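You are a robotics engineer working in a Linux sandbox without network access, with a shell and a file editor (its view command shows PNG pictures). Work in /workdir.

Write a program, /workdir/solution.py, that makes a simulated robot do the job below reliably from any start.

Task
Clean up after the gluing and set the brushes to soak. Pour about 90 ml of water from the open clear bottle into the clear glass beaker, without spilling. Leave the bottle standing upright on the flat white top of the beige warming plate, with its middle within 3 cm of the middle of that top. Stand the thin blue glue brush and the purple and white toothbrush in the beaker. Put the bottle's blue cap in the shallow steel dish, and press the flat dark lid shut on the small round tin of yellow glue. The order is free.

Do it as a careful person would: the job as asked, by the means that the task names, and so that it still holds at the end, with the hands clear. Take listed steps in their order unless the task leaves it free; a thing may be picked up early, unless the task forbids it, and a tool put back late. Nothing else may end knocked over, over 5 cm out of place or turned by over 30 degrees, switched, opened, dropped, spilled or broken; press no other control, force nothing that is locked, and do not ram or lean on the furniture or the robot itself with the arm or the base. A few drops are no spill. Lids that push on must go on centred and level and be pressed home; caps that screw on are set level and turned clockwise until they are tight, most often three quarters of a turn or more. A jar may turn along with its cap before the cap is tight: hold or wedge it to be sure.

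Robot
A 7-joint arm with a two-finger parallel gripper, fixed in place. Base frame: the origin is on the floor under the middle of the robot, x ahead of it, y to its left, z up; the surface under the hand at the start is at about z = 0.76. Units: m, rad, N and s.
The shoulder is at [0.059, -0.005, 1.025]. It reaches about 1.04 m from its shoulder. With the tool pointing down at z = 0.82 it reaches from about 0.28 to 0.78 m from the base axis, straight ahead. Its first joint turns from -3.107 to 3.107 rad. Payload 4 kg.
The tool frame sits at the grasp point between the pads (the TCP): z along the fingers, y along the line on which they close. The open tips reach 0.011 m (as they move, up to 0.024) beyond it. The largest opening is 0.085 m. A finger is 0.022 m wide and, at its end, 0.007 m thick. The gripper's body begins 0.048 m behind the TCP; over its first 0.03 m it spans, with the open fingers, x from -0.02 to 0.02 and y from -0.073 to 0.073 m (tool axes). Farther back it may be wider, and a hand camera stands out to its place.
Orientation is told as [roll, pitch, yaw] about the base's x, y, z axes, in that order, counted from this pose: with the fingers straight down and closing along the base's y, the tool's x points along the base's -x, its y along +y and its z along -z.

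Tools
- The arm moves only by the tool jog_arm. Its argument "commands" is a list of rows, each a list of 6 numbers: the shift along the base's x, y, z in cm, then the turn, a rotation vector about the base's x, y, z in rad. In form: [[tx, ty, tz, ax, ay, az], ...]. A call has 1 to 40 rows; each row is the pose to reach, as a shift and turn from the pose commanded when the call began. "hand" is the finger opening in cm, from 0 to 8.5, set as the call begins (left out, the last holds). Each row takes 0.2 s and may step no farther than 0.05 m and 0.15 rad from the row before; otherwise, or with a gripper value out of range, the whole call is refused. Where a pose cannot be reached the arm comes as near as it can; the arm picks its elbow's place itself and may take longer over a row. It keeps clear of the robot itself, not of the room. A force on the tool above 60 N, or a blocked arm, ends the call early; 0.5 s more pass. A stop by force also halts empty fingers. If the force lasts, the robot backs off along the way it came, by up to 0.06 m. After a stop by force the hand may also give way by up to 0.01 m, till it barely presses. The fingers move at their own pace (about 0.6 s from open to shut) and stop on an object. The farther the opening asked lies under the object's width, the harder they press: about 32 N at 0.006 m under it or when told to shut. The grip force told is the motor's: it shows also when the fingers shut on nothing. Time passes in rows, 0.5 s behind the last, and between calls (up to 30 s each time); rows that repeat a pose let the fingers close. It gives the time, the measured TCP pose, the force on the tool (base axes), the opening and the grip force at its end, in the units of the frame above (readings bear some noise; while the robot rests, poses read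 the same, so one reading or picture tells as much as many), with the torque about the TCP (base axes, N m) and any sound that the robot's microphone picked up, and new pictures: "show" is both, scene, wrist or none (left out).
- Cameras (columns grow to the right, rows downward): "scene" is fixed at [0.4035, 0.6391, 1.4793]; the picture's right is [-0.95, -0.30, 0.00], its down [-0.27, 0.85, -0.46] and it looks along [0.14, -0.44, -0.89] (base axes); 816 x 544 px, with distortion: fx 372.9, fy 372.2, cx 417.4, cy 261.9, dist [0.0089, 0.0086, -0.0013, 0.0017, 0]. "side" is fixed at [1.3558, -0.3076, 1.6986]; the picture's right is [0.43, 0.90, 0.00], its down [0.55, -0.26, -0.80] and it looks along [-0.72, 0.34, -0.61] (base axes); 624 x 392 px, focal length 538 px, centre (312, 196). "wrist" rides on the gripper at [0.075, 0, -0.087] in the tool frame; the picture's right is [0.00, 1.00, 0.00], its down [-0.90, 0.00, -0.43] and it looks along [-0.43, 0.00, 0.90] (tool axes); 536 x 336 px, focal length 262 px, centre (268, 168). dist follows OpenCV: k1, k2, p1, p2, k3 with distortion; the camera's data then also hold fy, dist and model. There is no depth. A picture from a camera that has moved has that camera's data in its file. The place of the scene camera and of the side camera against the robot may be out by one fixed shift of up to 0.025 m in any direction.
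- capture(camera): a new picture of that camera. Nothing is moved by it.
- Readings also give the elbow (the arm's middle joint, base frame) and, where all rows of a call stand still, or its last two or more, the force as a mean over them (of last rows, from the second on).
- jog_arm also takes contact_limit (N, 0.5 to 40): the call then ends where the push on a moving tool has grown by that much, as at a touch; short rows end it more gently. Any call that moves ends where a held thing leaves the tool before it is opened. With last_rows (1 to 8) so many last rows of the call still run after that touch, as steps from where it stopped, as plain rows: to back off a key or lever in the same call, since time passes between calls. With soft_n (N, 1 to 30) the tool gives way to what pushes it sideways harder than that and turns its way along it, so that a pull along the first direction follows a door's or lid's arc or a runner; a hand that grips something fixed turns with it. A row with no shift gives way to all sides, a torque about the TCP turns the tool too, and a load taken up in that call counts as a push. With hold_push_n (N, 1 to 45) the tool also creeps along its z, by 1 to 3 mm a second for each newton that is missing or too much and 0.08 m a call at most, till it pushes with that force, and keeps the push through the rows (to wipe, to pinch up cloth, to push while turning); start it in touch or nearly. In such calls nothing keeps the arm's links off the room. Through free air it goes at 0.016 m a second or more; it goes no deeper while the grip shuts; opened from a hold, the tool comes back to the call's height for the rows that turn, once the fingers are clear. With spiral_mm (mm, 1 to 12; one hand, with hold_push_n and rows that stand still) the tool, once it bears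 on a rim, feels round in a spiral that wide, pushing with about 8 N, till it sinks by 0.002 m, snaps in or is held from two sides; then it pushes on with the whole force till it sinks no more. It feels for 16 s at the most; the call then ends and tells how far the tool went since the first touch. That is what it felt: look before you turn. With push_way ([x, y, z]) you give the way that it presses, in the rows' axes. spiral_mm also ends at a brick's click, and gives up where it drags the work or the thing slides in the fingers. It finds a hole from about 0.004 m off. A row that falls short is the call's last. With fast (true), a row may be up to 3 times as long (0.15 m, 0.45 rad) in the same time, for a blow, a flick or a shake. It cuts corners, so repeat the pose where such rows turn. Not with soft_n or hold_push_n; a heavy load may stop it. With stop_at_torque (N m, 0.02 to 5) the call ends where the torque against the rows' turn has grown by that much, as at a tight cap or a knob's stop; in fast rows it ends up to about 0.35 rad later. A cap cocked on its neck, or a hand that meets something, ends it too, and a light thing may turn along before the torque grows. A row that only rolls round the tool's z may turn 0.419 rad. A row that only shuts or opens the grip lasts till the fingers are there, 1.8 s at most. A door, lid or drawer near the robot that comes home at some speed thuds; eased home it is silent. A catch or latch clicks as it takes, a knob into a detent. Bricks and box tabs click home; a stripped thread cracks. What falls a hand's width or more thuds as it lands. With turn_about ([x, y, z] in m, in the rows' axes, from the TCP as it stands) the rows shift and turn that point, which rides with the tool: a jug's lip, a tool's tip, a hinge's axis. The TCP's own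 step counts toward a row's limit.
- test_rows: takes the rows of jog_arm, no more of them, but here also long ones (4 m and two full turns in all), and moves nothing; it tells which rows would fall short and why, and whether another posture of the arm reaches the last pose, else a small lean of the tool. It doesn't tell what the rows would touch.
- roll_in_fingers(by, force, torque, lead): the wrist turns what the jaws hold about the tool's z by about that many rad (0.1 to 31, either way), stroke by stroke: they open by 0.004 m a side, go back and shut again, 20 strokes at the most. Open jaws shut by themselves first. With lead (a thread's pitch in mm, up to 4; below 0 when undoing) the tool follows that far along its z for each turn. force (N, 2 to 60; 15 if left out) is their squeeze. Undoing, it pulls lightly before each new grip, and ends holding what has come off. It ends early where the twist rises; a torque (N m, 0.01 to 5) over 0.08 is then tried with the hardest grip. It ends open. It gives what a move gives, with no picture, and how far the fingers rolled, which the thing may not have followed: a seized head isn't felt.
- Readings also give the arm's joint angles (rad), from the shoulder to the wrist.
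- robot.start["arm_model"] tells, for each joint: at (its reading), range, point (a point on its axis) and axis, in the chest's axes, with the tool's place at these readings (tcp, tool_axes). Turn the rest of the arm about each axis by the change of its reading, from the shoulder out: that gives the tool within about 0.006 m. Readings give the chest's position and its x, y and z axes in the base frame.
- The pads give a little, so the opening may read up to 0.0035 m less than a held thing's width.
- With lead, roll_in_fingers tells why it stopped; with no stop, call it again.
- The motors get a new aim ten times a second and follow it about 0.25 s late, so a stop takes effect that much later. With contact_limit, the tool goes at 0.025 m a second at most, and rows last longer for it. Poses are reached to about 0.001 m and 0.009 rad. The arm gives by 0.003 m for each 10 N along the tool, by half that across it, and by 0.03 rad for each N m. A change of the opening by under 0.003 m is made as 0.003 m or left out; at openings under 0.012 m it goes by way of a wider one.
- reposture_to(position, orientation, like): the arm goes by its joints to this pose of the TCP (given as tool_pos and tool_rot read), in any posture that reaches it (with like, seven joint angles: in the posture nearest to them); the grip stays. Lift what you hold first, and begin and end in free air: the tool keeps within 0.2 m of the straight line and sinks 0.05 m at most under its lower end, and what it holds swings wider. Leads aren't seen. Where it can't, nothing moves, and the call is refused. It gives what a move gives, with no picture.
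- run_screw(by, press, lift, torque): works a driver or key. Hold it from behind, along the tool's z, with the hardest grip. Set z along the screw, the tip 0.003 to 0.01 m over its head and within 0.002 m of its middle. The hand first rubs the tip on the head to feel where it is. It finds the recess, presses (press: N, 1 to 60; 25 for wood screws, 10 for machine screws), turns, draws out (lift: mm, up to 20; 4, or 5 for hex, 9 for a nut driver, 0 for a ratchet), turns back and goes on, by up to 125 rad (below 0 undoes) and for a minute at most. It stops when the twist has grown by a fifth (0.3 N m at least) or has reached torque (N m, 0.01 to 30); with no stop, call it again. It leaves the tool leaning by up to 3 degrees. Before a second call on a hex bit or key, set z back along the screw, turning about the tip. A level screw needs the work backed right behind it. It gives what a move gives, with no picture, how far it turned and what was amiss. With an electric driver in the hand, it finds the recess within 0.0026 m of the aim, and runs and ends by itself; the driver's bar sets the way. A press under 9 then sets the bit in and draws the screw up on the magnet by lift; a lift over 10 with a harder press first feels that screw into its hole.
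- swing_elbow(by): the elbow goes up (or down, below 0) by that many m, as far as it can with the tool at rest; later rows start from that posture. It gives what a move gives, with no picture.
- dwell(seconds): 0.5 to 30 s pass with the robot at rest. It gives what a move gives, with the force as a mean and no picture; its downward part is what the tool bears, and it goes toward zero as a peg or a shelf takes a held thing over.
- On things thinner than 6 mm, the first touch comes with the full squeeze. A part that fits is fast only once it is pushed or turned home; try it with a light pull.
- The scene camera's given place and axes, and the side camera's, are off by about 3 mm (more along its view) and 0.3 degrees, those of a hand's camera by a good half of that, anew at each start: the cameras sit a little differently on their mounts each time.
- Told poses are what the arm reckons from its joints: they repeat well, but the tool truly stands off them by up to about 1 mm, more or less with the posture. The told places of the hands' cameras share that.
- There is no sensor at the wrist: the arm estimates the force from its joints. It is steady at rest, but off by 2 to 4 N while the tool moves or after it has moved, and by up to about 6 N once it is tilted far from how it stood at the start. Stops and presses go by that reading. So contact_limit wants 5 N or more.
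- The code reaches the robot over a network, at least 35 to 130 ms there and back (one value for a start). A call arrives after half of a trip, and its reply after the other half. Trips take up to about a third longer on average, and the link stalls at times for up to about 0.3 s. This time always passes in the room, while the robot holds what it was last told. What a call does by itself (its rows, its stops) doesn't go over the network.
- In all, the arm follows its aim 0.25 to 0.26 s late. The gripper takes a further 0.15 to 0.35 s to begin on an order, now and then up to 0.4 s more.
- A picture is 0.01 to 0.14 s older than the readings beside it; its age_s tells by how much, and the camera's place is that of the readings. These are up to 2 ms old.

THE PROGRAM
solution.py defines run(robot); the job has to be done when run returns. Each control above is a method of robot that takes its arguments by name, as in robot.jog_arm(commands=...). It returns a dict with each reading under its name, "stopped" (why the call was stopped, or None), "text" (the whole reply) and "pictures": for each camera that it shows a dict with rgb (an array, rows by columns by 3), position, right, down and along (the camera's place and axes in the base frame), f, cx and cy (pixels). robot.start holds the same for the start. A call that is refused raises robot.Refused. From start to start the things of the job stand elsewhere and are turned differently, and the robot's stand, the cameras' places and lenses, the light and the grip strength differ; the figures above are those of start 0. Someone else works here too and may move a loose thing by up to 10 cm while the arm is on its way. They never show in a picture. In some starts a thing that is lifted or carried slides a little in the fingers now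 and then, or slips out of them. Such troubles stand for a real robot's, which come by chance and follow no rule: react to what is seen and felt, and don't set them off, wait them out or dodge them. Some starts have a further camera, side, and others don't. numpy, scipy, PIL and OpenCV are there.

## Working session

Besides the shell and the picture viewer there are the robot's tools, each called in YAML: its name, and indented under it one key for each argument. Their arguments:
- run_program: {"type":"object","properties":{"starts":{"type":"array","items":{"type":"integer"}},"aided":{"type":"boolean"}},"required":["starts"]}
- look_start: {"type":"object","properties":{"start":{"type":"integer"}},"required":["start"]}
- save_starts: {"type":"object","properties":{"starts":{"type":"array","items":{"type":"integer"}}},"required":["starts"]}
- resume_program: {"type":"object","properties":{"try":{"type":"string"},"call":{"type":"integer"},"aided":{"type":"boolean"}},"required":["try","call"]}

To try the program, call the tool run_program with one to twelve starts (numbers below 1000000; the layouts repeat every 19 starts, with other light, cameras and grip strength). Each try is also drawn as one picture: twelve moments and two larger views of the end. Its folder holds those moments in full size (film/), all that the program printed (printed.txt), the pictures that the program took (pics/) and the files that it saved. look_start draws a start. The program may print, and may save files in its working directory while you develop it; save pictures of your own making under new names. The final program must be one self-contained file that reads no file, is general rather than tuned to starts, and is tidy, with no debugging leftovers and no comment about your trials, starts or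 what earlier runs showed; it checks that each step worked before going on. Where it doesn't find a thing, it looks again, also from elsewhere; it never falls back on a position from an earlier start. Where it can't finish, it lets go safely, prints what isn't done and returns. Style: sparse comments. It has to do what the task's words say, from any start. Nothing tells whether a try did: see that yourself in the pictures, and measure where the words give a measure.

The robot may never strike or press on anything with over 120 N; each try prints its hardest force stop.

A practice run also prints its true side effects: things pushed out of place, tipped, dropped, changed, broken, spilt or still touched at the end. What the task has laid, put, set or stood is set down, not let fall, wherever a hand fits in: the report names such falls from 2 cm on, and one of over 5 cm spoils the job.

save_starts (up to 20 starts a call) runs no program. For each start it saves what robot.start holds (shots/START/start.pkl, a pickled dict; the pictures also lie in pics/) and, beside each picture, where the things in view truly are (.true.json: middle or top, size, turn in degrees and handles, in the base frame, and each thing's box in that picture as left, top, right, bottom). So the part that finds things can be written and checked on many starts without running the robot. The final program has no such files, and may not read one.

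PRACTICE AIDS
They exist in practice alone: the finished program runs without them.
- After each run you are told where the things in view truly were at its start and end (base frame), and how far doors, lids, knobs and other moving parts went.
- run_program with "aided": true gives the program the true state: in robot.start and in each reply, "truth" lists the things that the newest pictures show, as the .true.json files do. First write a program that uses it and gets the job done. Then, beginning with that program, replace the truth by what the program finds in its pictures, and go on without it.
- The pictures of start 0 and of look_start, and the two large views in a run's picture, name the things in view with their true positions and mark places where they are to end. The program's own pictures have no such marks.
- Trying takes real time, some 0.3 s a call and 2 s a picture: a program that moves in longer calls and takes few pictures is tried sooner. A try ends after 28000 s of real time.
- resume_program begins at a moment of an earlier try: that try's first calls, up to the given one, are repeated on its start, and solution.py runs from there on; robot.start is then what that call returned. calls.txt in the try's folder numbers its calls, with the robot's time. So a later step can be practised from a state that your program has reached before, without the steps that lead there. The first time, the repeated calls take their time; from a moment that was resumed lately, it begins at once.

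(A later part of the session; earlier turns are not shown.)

```bash
cd /workdir && cat src/d_find.py
```

```text
# ---------------------------------------------------------------- finding things

def ramp(value, low, high):
    return np.clip((value - low) / (high - low), 0, 1)


def blue(r, g, b):
    return ramp((b - g) / (b + 30), 0.08, 0.24) * ramp(g - r, -5, 5)


def purple(r, g, b):
    return ramp((np.minimum(r, b) - g) / (b + 30), 0.05, 0.18) * ramp(b - r, -10, 10)


def yellow(r, g, b):
    return ramp((g - b) / (g + 30), 0.12, 0.26)


def dull(r, g, b):
    return ramp((np.maximum(r, b) - np.minimum(r, b)) / (g + 30), 0.26, 0.16) * ramp(g, 200, 140)


def beige(r, g, b):
    return ramp((g - b) / (g + 30), 0.02, 0.06) * ramp(np.abs(r - g) / (g + 30), 0.12, 0.07) * ramp(g, 70, 110)


def white(r, g, b):
    return ramp(np.abs(r - b) / (g + 30), 0.16, 0.1) * ramp(g, 90, 130) * (1 - beige(r, g, b))


Round = namedtuple("Round", "radius height rings colour least")
Stick = namedtuple("Stick", "length handle width colour")

# Rings are (radius, height, weight). Lengths of a stick count from the end of its handle.
ROUND = {
    "pot": Round(0.041, 0.098, [(0.0395, 0.095, 0.6), (0.0405, 0.005, 0.4)], None, 0.42),
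    "cap": Round(0.0235, 0.026, [(0.0235, 0.026, 1.0)], blue, 0.35),
    "tin": Round(0.03, 0.02, [(0.028, 0.018, 1.0)], yellow, 0.35),
    "lid": Round(0.0315, 0.008, [(0.0318, 0.0065, 1.0)], dull, 0.4),
    "dish": Round(0.051, 0.028, [(0.0505, 0.026, 0.5), (0.042, 0.008, 0.5)], None, 0.35),
    "bottle": Round(0.035, 0.136, [(0.0155, 0.136, 0.3), (0.0184, 0.136, 0.3), (0.034, 0.088, 0.25), (0.0175, 0.112, 0.15)],
                    None, 0.3),
    "beaker": Round(0.037, 0.095, [(0.0335, 0.094, 0.75), (0.033, 0.001, 0.25)], None, 0.22),
}
STICK = {"glue brush": Stick(0.138, 0.1, 0.011, blue), "toothbrush": Stick(0.181, 0.104, 0.013, purple)}
MOUTH = (0.0155, 0.0184)
PLATE_HALF, PLATE_HEIGHT = (0.1, 0.055), 0.074


def colour_map(views, patch, colour, height):
    """How much of the colour the views agree on at each cell of a level plane."""
    total, count = np.zeros(patch.shape, np.float32), np.zeros(patch.shape, np.float32)
    for view in views:
        total += view.flat(colour(*np.moveaxis(view.rgb, -1, 0)) * view.free, patch, height)
        count += view.flat(view.free, patch, height)
    return total / np.maximum(count, 0.5)


def round_score(views, patch, kind, lift=0.0, coloured=True):
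    score = 0
    for radius, height, weight in kind.rings:
        total, count = ring_votes(views, patch, radius, height + lift)
        score = score + weight * total / np.maximum(count + min(0.15 * (len(views) - 1), 0.7), 0.75)
    if kind.colour and coloured:
        disc = np.ones((int(1.2 * kind.radius / patch.cell),) * 2, np.float32)
        score = score * ramp(spread(colour_map(views, patch, kind.colour, kind.height + lift), disc / disc.size), -0.1, 0.5)
    return score


def bar_kernel(cell, angle, inner, outer):
    """Mean over a turned rectangle, and over the frame between it and a larger one."""
    size = int(np.hypot(*outer) / cell) + 2
    x, y = np.mgrid[-size:size + 1, -size:size + 1] * cell
    u, v = np.abs(x * np.cos(angle) + y * np.sin(angle)), np.abs(y * np.cos(angle) - x * np.sin(angle))
    core, whole = (ramp(a - u, -cell / 2, cell / 2) * ramp(b - v, -cell / 2, cell / 2) for a, b in (inner, outer))
    return (core / core.sum()).astype(np.float32), ((whole - core) / (whole - core).sum()).astype(np.float32)


def best_bar(patch, inside, around, inner, outer, angles):
    found = []
    for angle in angles:
        core, frame = bar_kernel(patch.cell, angle, inner, outer)
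        xy, score = patch.peak(spread(inside, core) + spread(around, frame))
        found.append((score, angle, xy))
    return max(found, key=lambda f: f[0])


def find_bar(views, patch, maps, inner, outer):
    """Score, angle and middle of a rectangle: first roughly, then on a finer grid."""
    _, angle, xy = best_bar(patch, *maps(patch), inner, outer, np.arange(0, np.pi, 0.09))
    near = Patch.around(xy, outer[0] + 0.02, patch.cell / 2)
    return best_bar(near, *maps(near), inner, outer, angle + np.arange(-0.07, 0.071, 0.01))


def find_stick(views, patch, kind, before=0.0):
    """Score, end of the handle and the bearing from there to the bristles (as `before` if the ends aren't in view)."""
    def maps(where):
        share = colour_map(views, where, kind.colour, 0.008)
        bridge = cv2.getStructuringElement(cv2.MORPH_ELLIPSE, (int(0.005 / where.cell) * 2 + 1,) * 2)
        return cv2.morphologyEx(share, cv2.MORPH_CLOSE, bridge), -share

    inner = np.array([kind.handle, kind.width]) / 2
    score, angle, xy = find_bar(views, patch, maps, inner, inner + [0.01, 0.006])

    def neck_contrast(way):
        along, across = np.meshgrid(inner[0] + np.arange(0.004, 0.036, 0.002), [0, -0.012, 0.012])
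        points = at_height(xy, 0.008) + along[..., None] * heading(way) + across[..., None] * heading(way + np.pi / 2)
        colours = [v.at(v.rgb, points) for v in views if v.at(v.free, points).min() > 0.5]
        return np.median([np.minimum(norm(c[0] - c[1]), norm(c[0] - c[2])).mean() for c in colours]) if colours else np.nan

    ends = np.array([neck_contrast(angle), neck_contrast(angle + np.pi)])
    angle += np.pi * (np.cos(angle - before) < 0 if np.isnan(ends).any() else np.argmax(ends))
    return score, xy - inner[0] * heading(angle)[:2], angle


def find_standing(views, xy, kind):
    """Score and points along a stick that stands in the beaker at `xy` and leans on its rim."""
    way, aside, back = grid(np.arange(72) * np.pi / 36, np.linspace(-0.024, 0.024, 7), [-0.01, 0.0, 0.01, 0.02, 0.028])
    inside = np.hypot(aside, back) < 0.03
    tip = (at_height(xy, 0.005) + aside[:, None] * heading(way + np.pi / 2) - back[:, None] * heading(way))[inside]
    axis = unit(at_height(xy, 0.097) + 0.029 * heading(way[inside]) - tip)
    points = tip[:, None] + np.linspace(0, kind.length, 24)[:, None] * axis[:, None]
    handle = points[:, int(24 * (1 - kind.handle / kind.length)) + 1:]
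    total = 0
    for view in views:
        share = cv2.morphologyEx(kind.colour(*np.moveaxis(view.rgb, -1, 0)), cv2.MORPH_CLOSE, np.ones((7, 7)))
        total = total + view.at(cv2.GaussianBlur(share, (0, 0), 2.0), handle).mean(1)
    return total.max() / len(views), points[np.argmax(total)]


def find_plate(views, patch):
    def maps(where):
        return [0.5 * colour_map(views, where, colour, PLATE_HEIGHT) for colour in (white, beige)]

    return find_bar(views, patch, maps, np.array(PLATE_HALF), np.array(PLATE_HALF) + 0.01)


def height_map(views, patch, tallest=0.2):
    """Height at which the views agree on the texture of each cell, unless its rays are better explained elsewhere."""
    textures = []
    for view in views:
        grey = np.log(view.rgb.mean(-1) + 20)
        detail = cv2.GaussianBlur(grey, (0, 0), 1.0) - cv2.GaussianBlur(grey, (0, 0), 3.0)
        free = cv2.erode(view.free, np.ones((7, 7)))
        detail = detail / np.sqrt(cv2.GaussianBlur(detail ** 2, (0, 0), 3.0) + 0.035 ** 2) * free
        textures.append(np.dstack([detail, detail ** 2, free]))
    best, heights = np.zeros(patch.shape, np.float32), np.zeros(patch.shape, np.float32)
    for height in np.arange(0, tallest, 0.004):
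        total, power, count = cv2.split(sum(v.flat(t, patch, height) for v, t in zip(views, textures)))
        pairs, square = (cv2.GaussianBlur(a, (0, 0), 2.0) for a in (total ** 2 - power, count * (count - 1)))
        agreement = pairs / (square + 5)
        heights[agreement > best] = height
        best = np.maximum(best, agreement)
    sure = best > 0.2
    points, score, votes = np.c_[patch.places()[sure], TABLE + heights[sure]], best[sure], np.zeros(sure.sum())
    for view in views:
        column, row = np.round(view.pixels(points)).astype(int).T
        inside = (column >= 0) & (column < view.free.shape[1]) & (row >= 0) & (row < view.free.shape[0])
        pixel, strongest = (row[inside], column[inside]), np.zeros_like(view.free)
        np.maximum.at(strongest, pixel, score[inside])
        first = score[inside] > 0.7 * cv2.dilate(strongest, np.ones((5, 5)))[pixel]
        votes[inside] += view.free[pixel] * (first - 0.5)
    sure[sure] = votes > 0
    return heights * sure


def find_wall(views, patch, heights):
    """Middle, facing, half length and top of the tall straight board, followed along its top for as long as its colour lasts."""
    points, tops = patch.places()[heights > 0.14], heights[heights > 0.14]
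    if len(points) < 60:
        return None
    trials = [(a, np.histogram(points @ heading(a)[:2], np.arange(-1.5, 1.5, 0.004))) for a in np.arange(-1.57, 1.57, 0.02)]
    angle, (counts, edges) = max(trials, key=lambda t: ndimage.uniform_filter1d(t[1][0] * 1.0, 3).max())
    across, along = heading(angle)[:2], heading(angle + np.pi / 2)[:2]
    offset = edges[np.argmax(ndimage.uniform_filter1d(counts * 1.0, 3))] + 0.002
    own = np.abs(points @ across - offset) < 0.012
    offset -= np.sign(offset) * 0.006
    top, sure = np.median(tops[own]), points[own] @ along
    steps = np.arange(-1.0, 1.0, 0.005)
    line_points = np.c_[offset * across + steps[:, None] * along, np.full(len(steps), TABLE + top - 0.008)]
    colours = np.array([v.at(v.rgb, line_points) for v in views]) + 10
    seen = np.array([v.at(v.free, line_points) > 0.99 for v in views])
    hues = colours / colours.sum(-1, keepdims=True)
    known = np.abs(steps[:, None] - sure).min(1) < 0.005
    alike = (norm(hues - np.median(hues[seen & known], 0)) < 0.05) & seen
    goes_on = ndimage.uniform_filter1d((alike.sum(0) + 0.1) / (seen.sum(0) + 0.1), 7) > 0.5
    parts, _ = ndimage.label(goes_on | known)
    span = steps[np.isin(parts, parts[np.searchsorted(steps, np.percentile(sure, [10, 30, 50, 70, 90]))]) & (parts > 0)]
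    return offset * across + (span.min() + span.max()) / 2 * along, angle, np.ptp(span) / 2, top


def filled(heights, cell, bridge):
    """Closes the outlines in a height map to solid shapes and drops specks."""
    solid, link = np.zeros_like(heights), np.ones((int(bridge / cell),) * 2)
    for level in np.arange(0.014, heights.max(), 0.008):
        tall = heights > level
        parts, _ = ndimage.label(cv2.dilate(tall.astype(np.uint8), link))
        for n, box in enumerate(ndimage.find_objects(parts), 1):
            cells = np.argwhere(tall[box] & (parts[box] == n)) + [box[0].start, box[1].start]
            if len(cells) * cell ** 2 > 6e-5:
                cv2.fillConvexPoly(solid, cv2.convexHull(cells[:, ::-1].astype(np.int32)), float(level) + 0.006)
    return solid


def fixtures(views, patch, movable, near):
    """Heights of all that stands about, but for the `movable` circles. The board is sought at x under `near`."""
    heights, places = height_map(views, patch), patch.places()
    apart = np.min([norm(places - xy) - radius for xy, radius in movable], 0)
    heights[apart < 0.012] = 0
    wall = find_wall(views, patch, heights * (places[..., 0] < near))
    if wall is None:
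        return filled(heights, patch.cell, 0.02)
    middle, angle, half, top = wall
    ahead, aside = (places - middle) @ heading(angle)[:2], np.abs((places - middle) @ heading(angle + np.pi / 2)[:2])
    board = (ahead < 0.006) & (ahead > -0.03) & (aside < half + 0.015)
    sockets = (ahead > 0) & (ahead < 0.042) & (aside < half - 0.015)
    plugs = filled(np.minimum(heights, top) * sockets * (ahead > 0.012), patch.cell, 0.005)
    return np.max([filled(heights * (ahead > 0.045), patch.cell, 0.02), board * (top + 0.028), plugs,
                   sockets * (apart > 0.04) * (top - 0.02)], 0)


# ---------------------------------------------------------------- close measuring

def circle(radius, height, count=48):
    return radius * heading(np.arange(count) * 2 * np.pi / count) + height * UP


def placed(pose, points):
    return pose[0] + points @ pose[1].T


def silhouette(view, pose, radius, height):
    """Outline of a low cylinder: its foot where the wall faces the camera, else its top."""
    foot = placed(pose, circle(radius, 0.0, 72))
    facing = ((foot - pose[0]) * (view.position - foot)).sum(-1) > 0
    return foot + np.where(facing, 0.0, height)[:, None] * pose[1][:, 2]


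def normals(curve):
    return unit(np.gradient(curve, axis=-2))[..., ::-1] * [1, -1]


def trace(view, outline, spreads, reaches):
    """Offsets, each about within its spread, that lay curves on edges; and the share of the curves that do."""
    offsets, share = np.zeros(len(spreads)), 0.0
    for reach in reaches:
        pixels = view.pixels(outline(offsets))
        normal = normals(pixels)
        steps = np.arange(-reach, reach + 0.01, 0.2)
        samples = pixels[..., None, :] + steps[:, None] * normal[..., None, :]
        step = 0.8 * normal[..., None, :]
        edge = norm(view.sample(view.rgb, samples + step) - view.sample(view.rgb, samples - step))
        edge = ndimage.gaussian_filter1d(ndimage.uniform_filter1d(edge, 3, -2), 3.0, -1)
        goal = (pixels * normal).sum(-1) + steps[edge.argmax(-1)]
        seen = view.sample(view.free, samples).min(-1) > 0.99
        weight = seen * ramp(edge.max(-1) - edge.min(-1), 2, 14)

        def misses(trial):
            return (view.pixels(outline(trial)) * normal).sum(-1) - goal

        offsets = optimize.least_squares(lambda t: np.r_[(weight * misses(t)).ravel(), 0.5 * t / spreads], offsets,
                                         x_scale=spreads, loss="cauchy", f_scale=0.12 * reach + 0.2).x
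        share = ((weight > 0.2) & (np.abs(misses(offsets)) < 0.8)).sum() / max(seen.sum(), 20)
    return offsets, share


def lock_on(view, outline, trials):
    """The trial whose outline lies best on edges."""
    pixels = view.pixels(np.array([outline(trial) for trial in trials]))
    step, soft = 3 * normals(pixels), cv2.GaussianBlur(view.rgb, (0, 0), 1.5)
    edge = ramp(norm(view.sample(soft, pixels + step) - view.sample(soft, pixels - step)), 3, 25)
    return trials[np.argmax((edge * view.sample(view.free, pixels)).reshape(len(trials), -1).sum(1))]


def mount_error(views):
    """How far the camera sits off its told place, in the tool's axes, by the edges of the pads in the mean of the views."""
    picture, pose, gap = views[0].shot
    mean = View(dict(picture, rgb=np.mean([view.rgb for view in views], 0)), pose, gap)
    mean.free[:] = 1
    ends = np.array([[(7, 0.1, 0), (-7, 0.1, 0)], [(-11, 0.1, -5), (-11, 0.1, -34)], [(10.9, 1.55, -4), (10.9, 1.55, -34)],
                     [(10.9, 6.75, -12), (10.9, 6.75, -34)], [(10.9, 2.5, -37.4), (10.9, 5.8, -37.4)]]) / 1000
    edges = np.linspace(ends[:, 0], ends[:, 1], 16, axis=1) + [0, gap / 2, tip_reach(gap)]

    def outline(offsets):
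        return placed(pose, np.r_[edges, edges * [1, -1, 1]] - offsets @ CAMERA_AXES)

    aside = np.linspace(-0.005, 0.005, 11)
    rough = lock_on(mean, outline, np.stack(grid(aside, aside, np.linspace(-0.012, 0.012, 13)), -1))
    more, share = trace(mean, lambda o: outline(rough + o), np.array([0.003, 0.003, 0.006]), (3, 2, 1.6))
    return (rough + more) @ CAMERA_AXES * (share > 0.6)


def fit_lid(view, tool, held):
    """How the lid truly sits in the fingers; None if it isn't seen."""
    def outline(offsets):
        return silhouette(view, compose(tool, (held[0] + offsets, held[1])), *ROUND["lid"][:2])

    shifts = np.stack(grid(np.linspace(-0.02, 0.02, 21), [0.0], np.linspace(-0.014, 0.014, 15)), -1)
    fits = []
    for rough in np.zeros(3), lock_on(view, outline, shifts):
        more, share = trace(view, lambda o: outline(rough + o), np.array([0.003, 0.001, 0.002]), (6, 4, 2, 1.6))
        fits.append((share - 5 * norm(rough + more), rough + more))
    merit, offsets = max(fits, key=lambda f: f[0])
    return (held[0] + offsets, held[1]) if merit > 0.4 else None


def fit_bottle(view, tool, held):
    """How the bottle truly sits in the fingers, by the dark ring of its mouth; None if that isn't seen."""
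    mouth = placed(held, ROUND["bottle"].height * UP)
    grey = np.log(cv2.GaussianBlur(view.rgb.mean(-1), (0, 0), 1.0) + 10)

    def rings(offsets, radii):
        points = np.concatenate([circle(radius, 0.0) for radius in radii]) @ flipped(about_y(offsets[..., 3]) @ held[1])
        points = placed(tool, points + (mouth + offsets[..., :3] @ CAMERA_AXES)[..., None, :])
        return points.reshape(offsets.shape[:-1] + (len(radii), -1, 3))

    def darkness(trials, margin):
        levels = view.at(grey, rings(trials, np.add.outer(MOUTH, [-margin, margin]).ravel()))
        return np.tanh((levels[:, [0, 3]] - levels[:, [1, 2]]) / 0.15).mean((1, 2))

    cell = np.array([0.001, 0.001, 0.003, 0.1])
    trials = cell * np.stack(grid(*[np.arange(-n, n + 1) for n in (1, 16, 6, 3)]), -1)
    trials = trials[np.argsort(-darkness(trials, 0.0008))[:8]]
    for scale, margin in (0.4, 0.0005), (0.15, 0.0003):
        trials = (trials[:, None] + scale * cell * np.stack(grid(*[np.arange(-2, 3)] * 4), -1)).reshape(-1, 4)
        trials = trials[np.argsort(-darkness(trials, margin))[:3]]
    more, _ = trace(view, lambda o: rings(trials[0] + o, MOUTH), np.array([0.001, 0.001, 0.002, 0.05]), (2.4, 1.6))
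    offsets, spin = trials[0] + more, about_y(trials[0, 3] + more[3])
    if darkness(offsets[None], 0.0005)[0] < 0.45:
        return None
    return mouth + offsets[:3] @ CAMERA_AXES + spin @ (held[0] - mouth), spin @ held[1]


def fit_ring(view, xy, radius, height):
    """Middle of a level ring, more exactly."""
    ring = at_height(xy, 0.0) + circle(radius, height, 72)
    offsets, share = trace(view, lambda o: ring + o, np.array([0.002, 0.002, 0.001]), (2.4, 1.6, 1.6))
    return xy + offsets[:2] if share > 0.4 else xy


# ---------------------------------------------------------------- water

BORE, BEAKER_FLOOR = 0.0326, 0.002
LIP = np.array([0.018, 0.0, 0.136])
TILTS = np.arange(0.7, 1.91, 0.01)


def volume_left(tilt):
    """The ml that the bottle keeps at this tilt."""
    x, z = grid(np.arange(-0.03275, 0.033, 0.0005), np.arange(0.00325, 0.136, 0.0005))
    width = 2 * np.sqrt(np.maximum(np.interp(z, [0.088, 0.112], [0.033, 0.0155]) ** 2 - x ** 2, 0))
    weir = max(h * np.cos(tilt) - 0.0155 * np.sin(tilt) for h in (0.112, 0.136)) + 0.001
    return 0.25 * (width * ramp(weir - z * np.cos(tilt) + x * np.sin(tilt), -0.0005, 0.0005)).sum()


VOLUMES = np.array([volume_left(tilt) for tilt in TILTS])


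def tilt_for(left):
    return float(np.interp(-left, -VOLUMES, TILTS))


def bottle_over(xy, head, tilt):
    """Pose of the bottle with its lip over the middle of the beaker and its wall clear of the rim."""
    down = np.linspace(0, LIP[2], 273)
    out = np.interp(down, [0.024, 0.048], [0.002, 0.017])
    over = down * np.sin(tilt) - out * np.cos(tilt) < 0.044
    drop = max((down * np.cos(tilt) + out * np.sin(tilt))[over].max(), 0.007)
    frame = about_z(head) @ about_y(tilt)
    return at_height(xy, ROUND["beaker"].height + drop + 0.008) - apply(frame, LIP), frame


def stirring(first, second, lip):
    """How far the change between two views below the lip stands out from their noise."""
    change = norm(cv2.GaussianBlur(second.rgb - first.rgb, (0, 0), 1.5))
    aside = unit(np.cross(lip - first.position, UP))
    across, down = np.meshgrid(np.linspace(-0.008, 0.008, 41), np.linspace(-0.001, 0.03, 61))
    near = first.at(change, lip + across[..., None] * aside - down[..., None] * UP)
    return np.percentile(near, 97) / (np.median(change) + 0.5)


def gauge(before, after, xy, expected):
    """The ml in the beaker, by the near and the far edge of the surface that has come between two views."""
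    amounts = np.arange(10.0, 170.0, 0.5)
    angles = bearing(at_height(xy, 0.0) - after.position) + np.add.outer([np.pi, 0.0], np.linspace(-0.8, 0.8, 61))
    points = at_height(xy, BEAKER_FLOOR + amounts * 1e-6 / (np.pi * BORE ** 2))[:, None, None] + (BORE + 0.0007) * heading(angles)
    gain = np.median((after.rgb + 5) / (before.rgb + 5), (0, 1))
    change = after.at(after.rgb, points) - gain * before.at(before.rgb, points)
    if np.percentile(norm(np.median(change[:, 0], 1)), 90) < 10:
        return 0.0
    steps = norm(ndimage.gaussian_filter(change, (3, 0, 4, 0), order=(1, 0, 0, 0), mode="nearest"))
    near, far = ndimage.gaussian_filter1d(np.median(steps / (steps + 0.8), -1).T, 3)
    above = np.convolve(np.pad(far, (0, 55), mode="edge"), np.full(40, 1 / 40), "valid")[16:]
    return float(amounts[np.argmax(0.5 * near + far - 1.5 * above - 0.1 * np.log1p(((amounts - expected) / 15) ** 2))])
```

```bash
cd /workdir && cat src/e_arm.py src/f_bench.py
```

```text
# ---------------------------------------------------------------- moving

Leg = namedtuple("Leg", "pose balls skip", defaults=[()])
TRAVEL_HEIGHT = 0.31
IMPOSSIBLE = -9.0


class Arm:
    def __init__(self, robot):
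        self.robot, self.last = robot, robot.start
        self.kin, self.room = Kinematics(robot.start), Room()
        self.room.cylinders["arm"] = [(self.kin.shoulder[:2], 0.06, self.kin.shoulder[2] - TABLE + 0.06)]
        self.pose, self.heard = self.measured(), ""

    def measured(self):
        frame = Rotation.from_euler("xyz", self.last["tool_rot"]).as_matrix() @ TOOL_DOWN
        return np.array(self.last["tool_pos"], float), frame

    @property
    def joints(self):
        return np.array(self.last["joint angles"], float)

    @property
    def gap(self):
        return self.last["finger_gap"]

    def follow(self, poses, **options):
        """Returns False if the arm stopped or fell short."""
        for i in range(0, len(poses), 40):
            part = poses[i:i + 40]
            rows = [np.r_[100 * (p - self.pose[0]), turn_of(r @ self.pose[1].T)].tolist() for p, r in part]
            self.last = self.robot.jog_arm(commands=rows, **options)
            self.heard += self.last["text"].partition("heard:")[2].partition("\n")[0]
            if self.last["stopped"] or "out of reach" in self.last["text"]:
                self.pose = self.measured()
                return False
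            self.pose = part[-1]
        return True

    def attempt(self, *poses, step=0.035, angle=0.1, **options):
        path = route([self.pose, *poses], step, angle)[1:]
        return self.follow(path + path[-1:], **options)

    def go(self, *poses, **options):
        if not self.attempt(*poses, **options):
            raise Failed("the arm was stopped on its way")
        real = self.measured()
        if norm(real[0] - self.pose[0]) > 0.0018 or norm(turn_of(real[1] @ self.pose[1].T)) > 0.015:
            self.pose = real

    def settle(self, pose):
        """Goes to the pose and makes up for what the arm falls short of it."""
        self.go(pose)
        miss = pose[0] - self.measured()[0]
        self.go((self.pose[0] + miss, self.pose[1]))

    def grip(self, gap):
        self.follow([self.pose] * 6, hand=100 * float(np.clip(gap, 0, 0.085)))

    def reposture(self, pose, q):
        rot = Rotation.from_matrix(pose[1] @ TOOL_DOWN).as_euler("xyz")
        try:
            self.last = self.robot.reposture_to(position=pose[0].tolist(), orientation=rot.tolist(), like=q.tolist())
        except self.robot.Refused:
            return False
        self.pose = self.measured()
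        if self.last["stopped"]:
            raise Failed("the arm was stopped on its way")
        arrived = norm(self.pose[0] - pose[0]) < 0.004
        if arrived:
            self.pose = pose
        return arrived

    def overhead(self, pose):
        """A pose high above this one, drawn in as far as the arm's reach needs."""
        place = pose[0] + np.maximum(TABLE + TRAVEL_HEIGHT - pose[0][..., 2:], 0) * UP
        wrist = place - self.kin.lengths[2] * pose[1][..., 2] - self.kin.shoulder
        most = np.sqrt(np.maximum((self.kin.lengths[:2].sum() - 0.04) ** 2 - wrist[..., 2] ** 2, 0))
        return place - np.maximum(norm(wrist[..., :2]) - most, 0)[..., None] * heading(bearing(wrist)), pose[1]

    def rehearse(self, q, path):
        """Follows the path in thought. Returns the least room left to the joints' limits and to the arm's links."""
        slack, clear = np.full(len(q), 1.0), np.full(len(q), 1.0)
        for pose in path:
            before = q
            q, error, points = self.kin.track(q, pose, 2)
            lost = (error > 0.002) | (np.abs(q - before).max(1) > 0.5)
            slack = np.minimum(slack, np.where(lost, -1, self.kin.slack(q)))
            clear = np.minimum(clear, self.room.arm_clearance(points))
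        return slack, clear

    def ways(self, legs, cost, from_here=False):
        """Candidates for which all legs can be moved, best first, each as (index, poses, first posture, score)."""
        if from_here:
            legs = [legs[0]._replace(pose=self.pose)] + legs
        clear = np.full(len(cost), 1.0)
        for before, leg in zip(legs, legs[1:]):
            alive = np.flatnonzero(clear > 0)
            for pose in line(take(before.pose, alive), take(leg.pose, alive), 0.02, 0.15) if len(alive) else ():
                clear[alive] = np.minimum(clear[alive], self.room.hand_clearance(pose, leg.balls, leg.skip))
        merit = 16 * np.minimum(clear, 0.025) - cost
        free = np.array([i for i in np.argsort(-merit) if clear[i] > 0], int)
        for part in np.split(free, np.arange(300, len(free), 300)) if len(free) else ():
            index, swivel = grid(part, [0.0] if from_here else [0.0, -0.35, 0.35, -0.7, 0.7])
            poses = [take(leg.pose, index) for leg in legs]
            q = np.tile(self.joints, (len(index), 1)) if from_here else self.kin.posture(poses[0], swivel)
            slack, links = self.rehearse(q, route(poses))
            score = merit[index] + np.minimum(slack, 0.4) + 6 * np.minimum(links, 0.04) - 0.08 * np.abs(swivel)
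            good = np.array([i for i in np.argsort(-score) if slack[i] > 0.08 and links[i] > 0], int)
            for i in good[np.sort(np.unique(index[good], return_index=True)[1])][:30]:
                yield index[i], [take(pose, i) for pose in poses[from_here:]], q[i], score[i]

    def ease(self, legs, cost, leads_on=lambda index: True):
        return next((score for index, _, _, score in self.ways(legs, cost) if leads_on(index)), IMPOSSIBLE)

    def possible(self, *plan):
        return self.ease(*plan) > IMPOSSIBLE

    def set_out(self, legs, cost, leads_on=lambda index: True, steady=False):
        """Goes to the first leg of the best candidate, in a straight line if `steady`. Returns its index and its poses."""
        for index, poses, q, _ in self.ways(legs, cost, steady):
            if not leads_on(index):
                continue
            if steady:
                self.go(poses[0], step=0.025)
                return index, poses
            if self.reposture(poses[0], q):
                slack, links = self.rehearse(self.joints[None], route(poses))
                if slack[0] > 0.04 and links[0] > -0.005:
                    return index, poses
        raise NoWay("the arm finds no free way")


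# ---------------------------------------------------------------- knowing the bench

Spot = namedtuple("Spot", "xy angle lift", defaults=[0.0, 0.0])
BENCH = (0.12, -0.75), (1.02, 0.8)
HEADS = np.arange(24) * np.pi / 12
OPEN = 0.085


def body_balls(name):
    """Balls that cover a thing, in its own frame."""
    if name in STICK:
        return np.array([(x, 0, 0, 0.007) for x in np.arange(0.005, STICK[name].length, 0.012)])
    radius, height = ROUND[name][:2]
    if name != "bottle":
        return np.c_[circle(radius - height / 2, height / 2, 10), np.full(10, height / 2)]
    walls = np.concatenate([circle(radius - 0.012, h, 8) for h in (0.012, 0.045, 0.08)])
    return np.r_[np.c_[walls, np.full(24, 0.012)], [[0, 0, 0.12, 0.02]]]


def with_load(balls, name, held):
    body = body_balls(name)
    return np.r_[balls, np.c_[placed(held, body[:, :3]), body[:, 3]]]


def place_at(name, spot):
    return at_height(spot.xy, spot.lift + (0.006 if name in STICK else 0.0)), about_z(spot.angle)


class Bench(Arm):
    """Keeps track of where the things are."""

    def __init__(self, robot):
        super().__init__(robot)
        self.spots, self.stale, self.trail, self.ground = {}, set(), [], []
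        self.load = self.held = self.plate = self.view = None
        self.mount = np.zeros(3)

    def look(self):
        return View(self.robot.capture(camera="wrist")["pictures"]["wrist"], self.measured(), self.gap, self.mount)

    def look_past_load(self):
        self.view = self.look()
        return self.view.without(placed(self.pose, self.load_corners())) if self.load else self.view

    def load_corners(self):
        balls = with_load(np.zeros((0, 4)), self.load, self.held)
        return (balls[:, None, :3] + 1.1 * balls[:, None, 3:] * np.r_[np.eye(3), -np.eye(3)]).reshape(-1, 3)

    def place_of(self, name):
        return place_at(name, self.spots[name])

    def note(self, name, spot):
        self.spots[name] = spot
        self.stale.discard(name)
        if name in STICK:
            steps = np.linspace(0.005, STICK[name].length - 0.005, 14)
            parts = [(spot.xy + s * heading(spot.angle)[:2], 0.008, 0.016) for s in steps]
        elif name == "bottle":
            parts = [(spot.xy, 0.036, 0.1), (spot.xy, 0.021, 0.137)]
        else:
            parts = [(spot.xy, *ROUND[name][:2])]
        self.room.cylinders[name] = [(xy, radius, top + spot.lift) for xy, radius, top in parts]
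        if name != "bottle":
            self.ground += [xy + circle(radius, 0.0, 8)[:, :2] for xy, radius, _ in parts]

    def lying(self, name):
        """True if the thing is known to be on the bench itself."""
        return name in self.spots and name not in self.stale and not self.spots[name].lift

    def best_round(self, name, views, patch, lift):
        """Place and score of a round thing, away from the others and rather where it was before."""
        kind, places = ROUND[name], patch.places()
        others = [other for other in ROUND if other not in (name, self.load) and self.lying(other) and not lift]
        for other in others if len(views) < 3 else ():
            radius, height = ROUND[other][:2]
            views = [v.without(placed(self.place_of(other), np.r_[circle(radius, 0.0), circle(radius, height)])) for v in views]
        score = round_score(views, patch, kind, lift)
        for other in others:
            score[norm(places - self.spots[other].xy) < ROUND[other].radius + 0.6 * kind.radius] = 0
        near = patch.peak(score * (norm(places - self.spots[name].xy) < 0.012)) if name in self.spots else (None, -1)
        return near if near[1] > 0.75 * score.max() else patch.peak(score)

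    def detect(self, name, views, patch, margin=0.0, lift=0.0):
        """Notes the thing if the views show it in the patch."""
        if name in STICK:
            score, xy, angle = find_stick(views, patch, STICK[name], self.spots.get(name, Spot(None)).angle)
            least = 0.28
        else:
            (xy, score), angle, least = self.best_round(name, views, patch, lift), 0.0, ROUND[name].least
        if score > least + margin:
            self.note(name, Spot(xy, angle, lift))
        else:
            self.stale.add(name)
        return score > least + margin

    def confirm(self, name):
        """Takes one look at the place where the thing should be, and around it."""
        xy, angle, lift = self.spots[name]
        views = [self.look_past_load()]
        if name in STICK:
            return self.detect(name, views, Patch.around(xy + STICK[name].handle / 2 * heading(angle)[:2], 0.17, 0.002), 0.05)
        return self.detect(name, views, Patch.around(xy, ROUND[name].radius + 0.13, 0.001), 0.05, lift)

    def scan_poses(self, turned=0.0):
        arcs = [(0.41, 0.15, np.linspace(1.27, -1.13, 7)), (0.53, CAMERA_TILT, np.linspace(-0.87, 1.5, 8)),
                (0.7, CAMERA_TILT, np.linspace(0.8, -0.5, 5))]
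        for distance, lean, heads in arcs:
            for head in heads + turned:
                frame = hand_frame(head, lean)
                yield at_height(self.kin.shoulder, 0.43) + distance * heading(head) - frame @ CAMERA_AT, frame

    def scan(self, poses):
        if self.load == "bottle":
            raise Failed("the bottle has to be set down for a look round")
        views = []
        for pose in poses:
            if self.reposture(pose, self.kin.posture(pose, np.zeros(1))[0]):
                views.append(self.look_past_load())
        if not views:
            raise Failed("the arm can't get a view of the bench")
        return views

    def survey(self):
        views, names = [], [*ROUND, *STICK]
        for turned in (0.0, 0.17):
            views += self.scan(self.scan_poses(turned))
            self.mount = mount_error(views)
            views = [View(*view.shot, self.mount) for view in views]
            for name in names:
                if name not in self.spots:
                    self.detect(name, views, Patch(*BENCH, 0.003 if name in STICK else 0.0015))
            score, _, xy = find_plate(views, Patch(*BENCH, 0.003))
            self.plate = xy if score > 0.5 else None
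            if self.plate is not None and set(names) <= {"pot", *self.spots}:
                break
        loose = [part[:2] for parts in self.room.cylinders.values() for part in parts]
        patch = Patch(*BENCH, 0.0025)
        self.room.furnish(patch, fixtures(views, patch, loose, xy[0] - 0.15))

    def search(self, name):
        """Looks for a thing that isn't where it was: near by first, then all over the bench."""
        cell = 0.003 if name in STICK else 0.0015
        if name in self.spots:
            xy = self.spots[name].xy
            poses = list(self.scan_poses())
            nearest = sorted(np.argsort([norm(p[:2] - xy) for p, _ in poses])[:6])
            if self.detect(name, self.scan([poses[i] for i in nearest]), Patch.around(xy, 0.27, cell)):
                return
        if not self.detect(name, self.scan(self.scan_poses(0.08)), Patch(*BENCH, cell)):
            raise Failed(f"the {name} is nowhere to be seen")

    def need(self, *names):
        for name in names:
            if name not in self.spots or name in self.stale:
                self.search(name)

    def inspect(self, point):
        """Two views from above, a little to either side."""
        head, lean = grid(HEADS, [0.15, 0.3, CAMERA_TILT, 0.6])
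        poses = [self.overhead(sighting(hand_frame(head, lean), point, 0.32, side, 0.15)) for side in (-0.2, 0.2)]
        away = norm(poses[0][0] + apply(poses[0][1], CAMERA_AT) - point - 0.3 * UP)
        cost = 2 * away + 0.05 * np.abs(wrap(head - bearing(point)))
        _, (_, second) = self.set_out([Leg(pose, hand_balls(OPEN)) for pose in poses], cost)
        views = [self.look()]
        self.go(second)
        return views + [self.look()]

    def revisit(self, name, height):
        """Two views of a vessel, wherever it stands by now."""
        for _ in range(3):
            self.need(name)
            xy = self.spots[name].xy
            views = self.inspect(at_height(xy, height))
            if self.detect(name, views, Patch.around(xy, 0.17, 0.0015)) and norm(self.spots[name].xy - xy) < 0.012:
                return views
            self.stale.add(name)
        raise Failed(f"the {name} doesn't stay where it was seen")

    def step_to(self, *poses, **options):
        self.trail += [self.pose, *poses[:-1]]
        self.go(*poses, **options)

    def retreat(self):
        while self.trail:
            self.go(self.trail[-1], step=0.025 if self.load == "bottle" else 0.035)
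            self.trail.pop()

    def approach(self, name, plan, looks=1):
        """Moves the first legs of a plan, with a look at the thing after each. Returns the choice and the other legs."""
        for _ in range(4):
            self.need(name)
            planned, shift = self.place_of(name), (np.zeros(3), np.eye(3))
            index, poses = self.set_out(*plan(), steady=self.load == "bottle")
            for pose in poses[1:looks + 1]:
                self.step_to(compose(shift, pose))
                if not self.confirm(name):
                    break
                seen = self.place_of(name)
                shift = compose(seen, inverse(planned))
                if norm(seen[0] - planned[0]) > 0.012 or norm(turn_of(shift[1])) > 0.12:
                    break
            else:
                return index, [compose(shift, pose) for pose in poses[looks + 1:]]
            self.retreat()
        self.stale.add(name)
        raise Failed(f"the {name} doesn't stay where it was seen")
```

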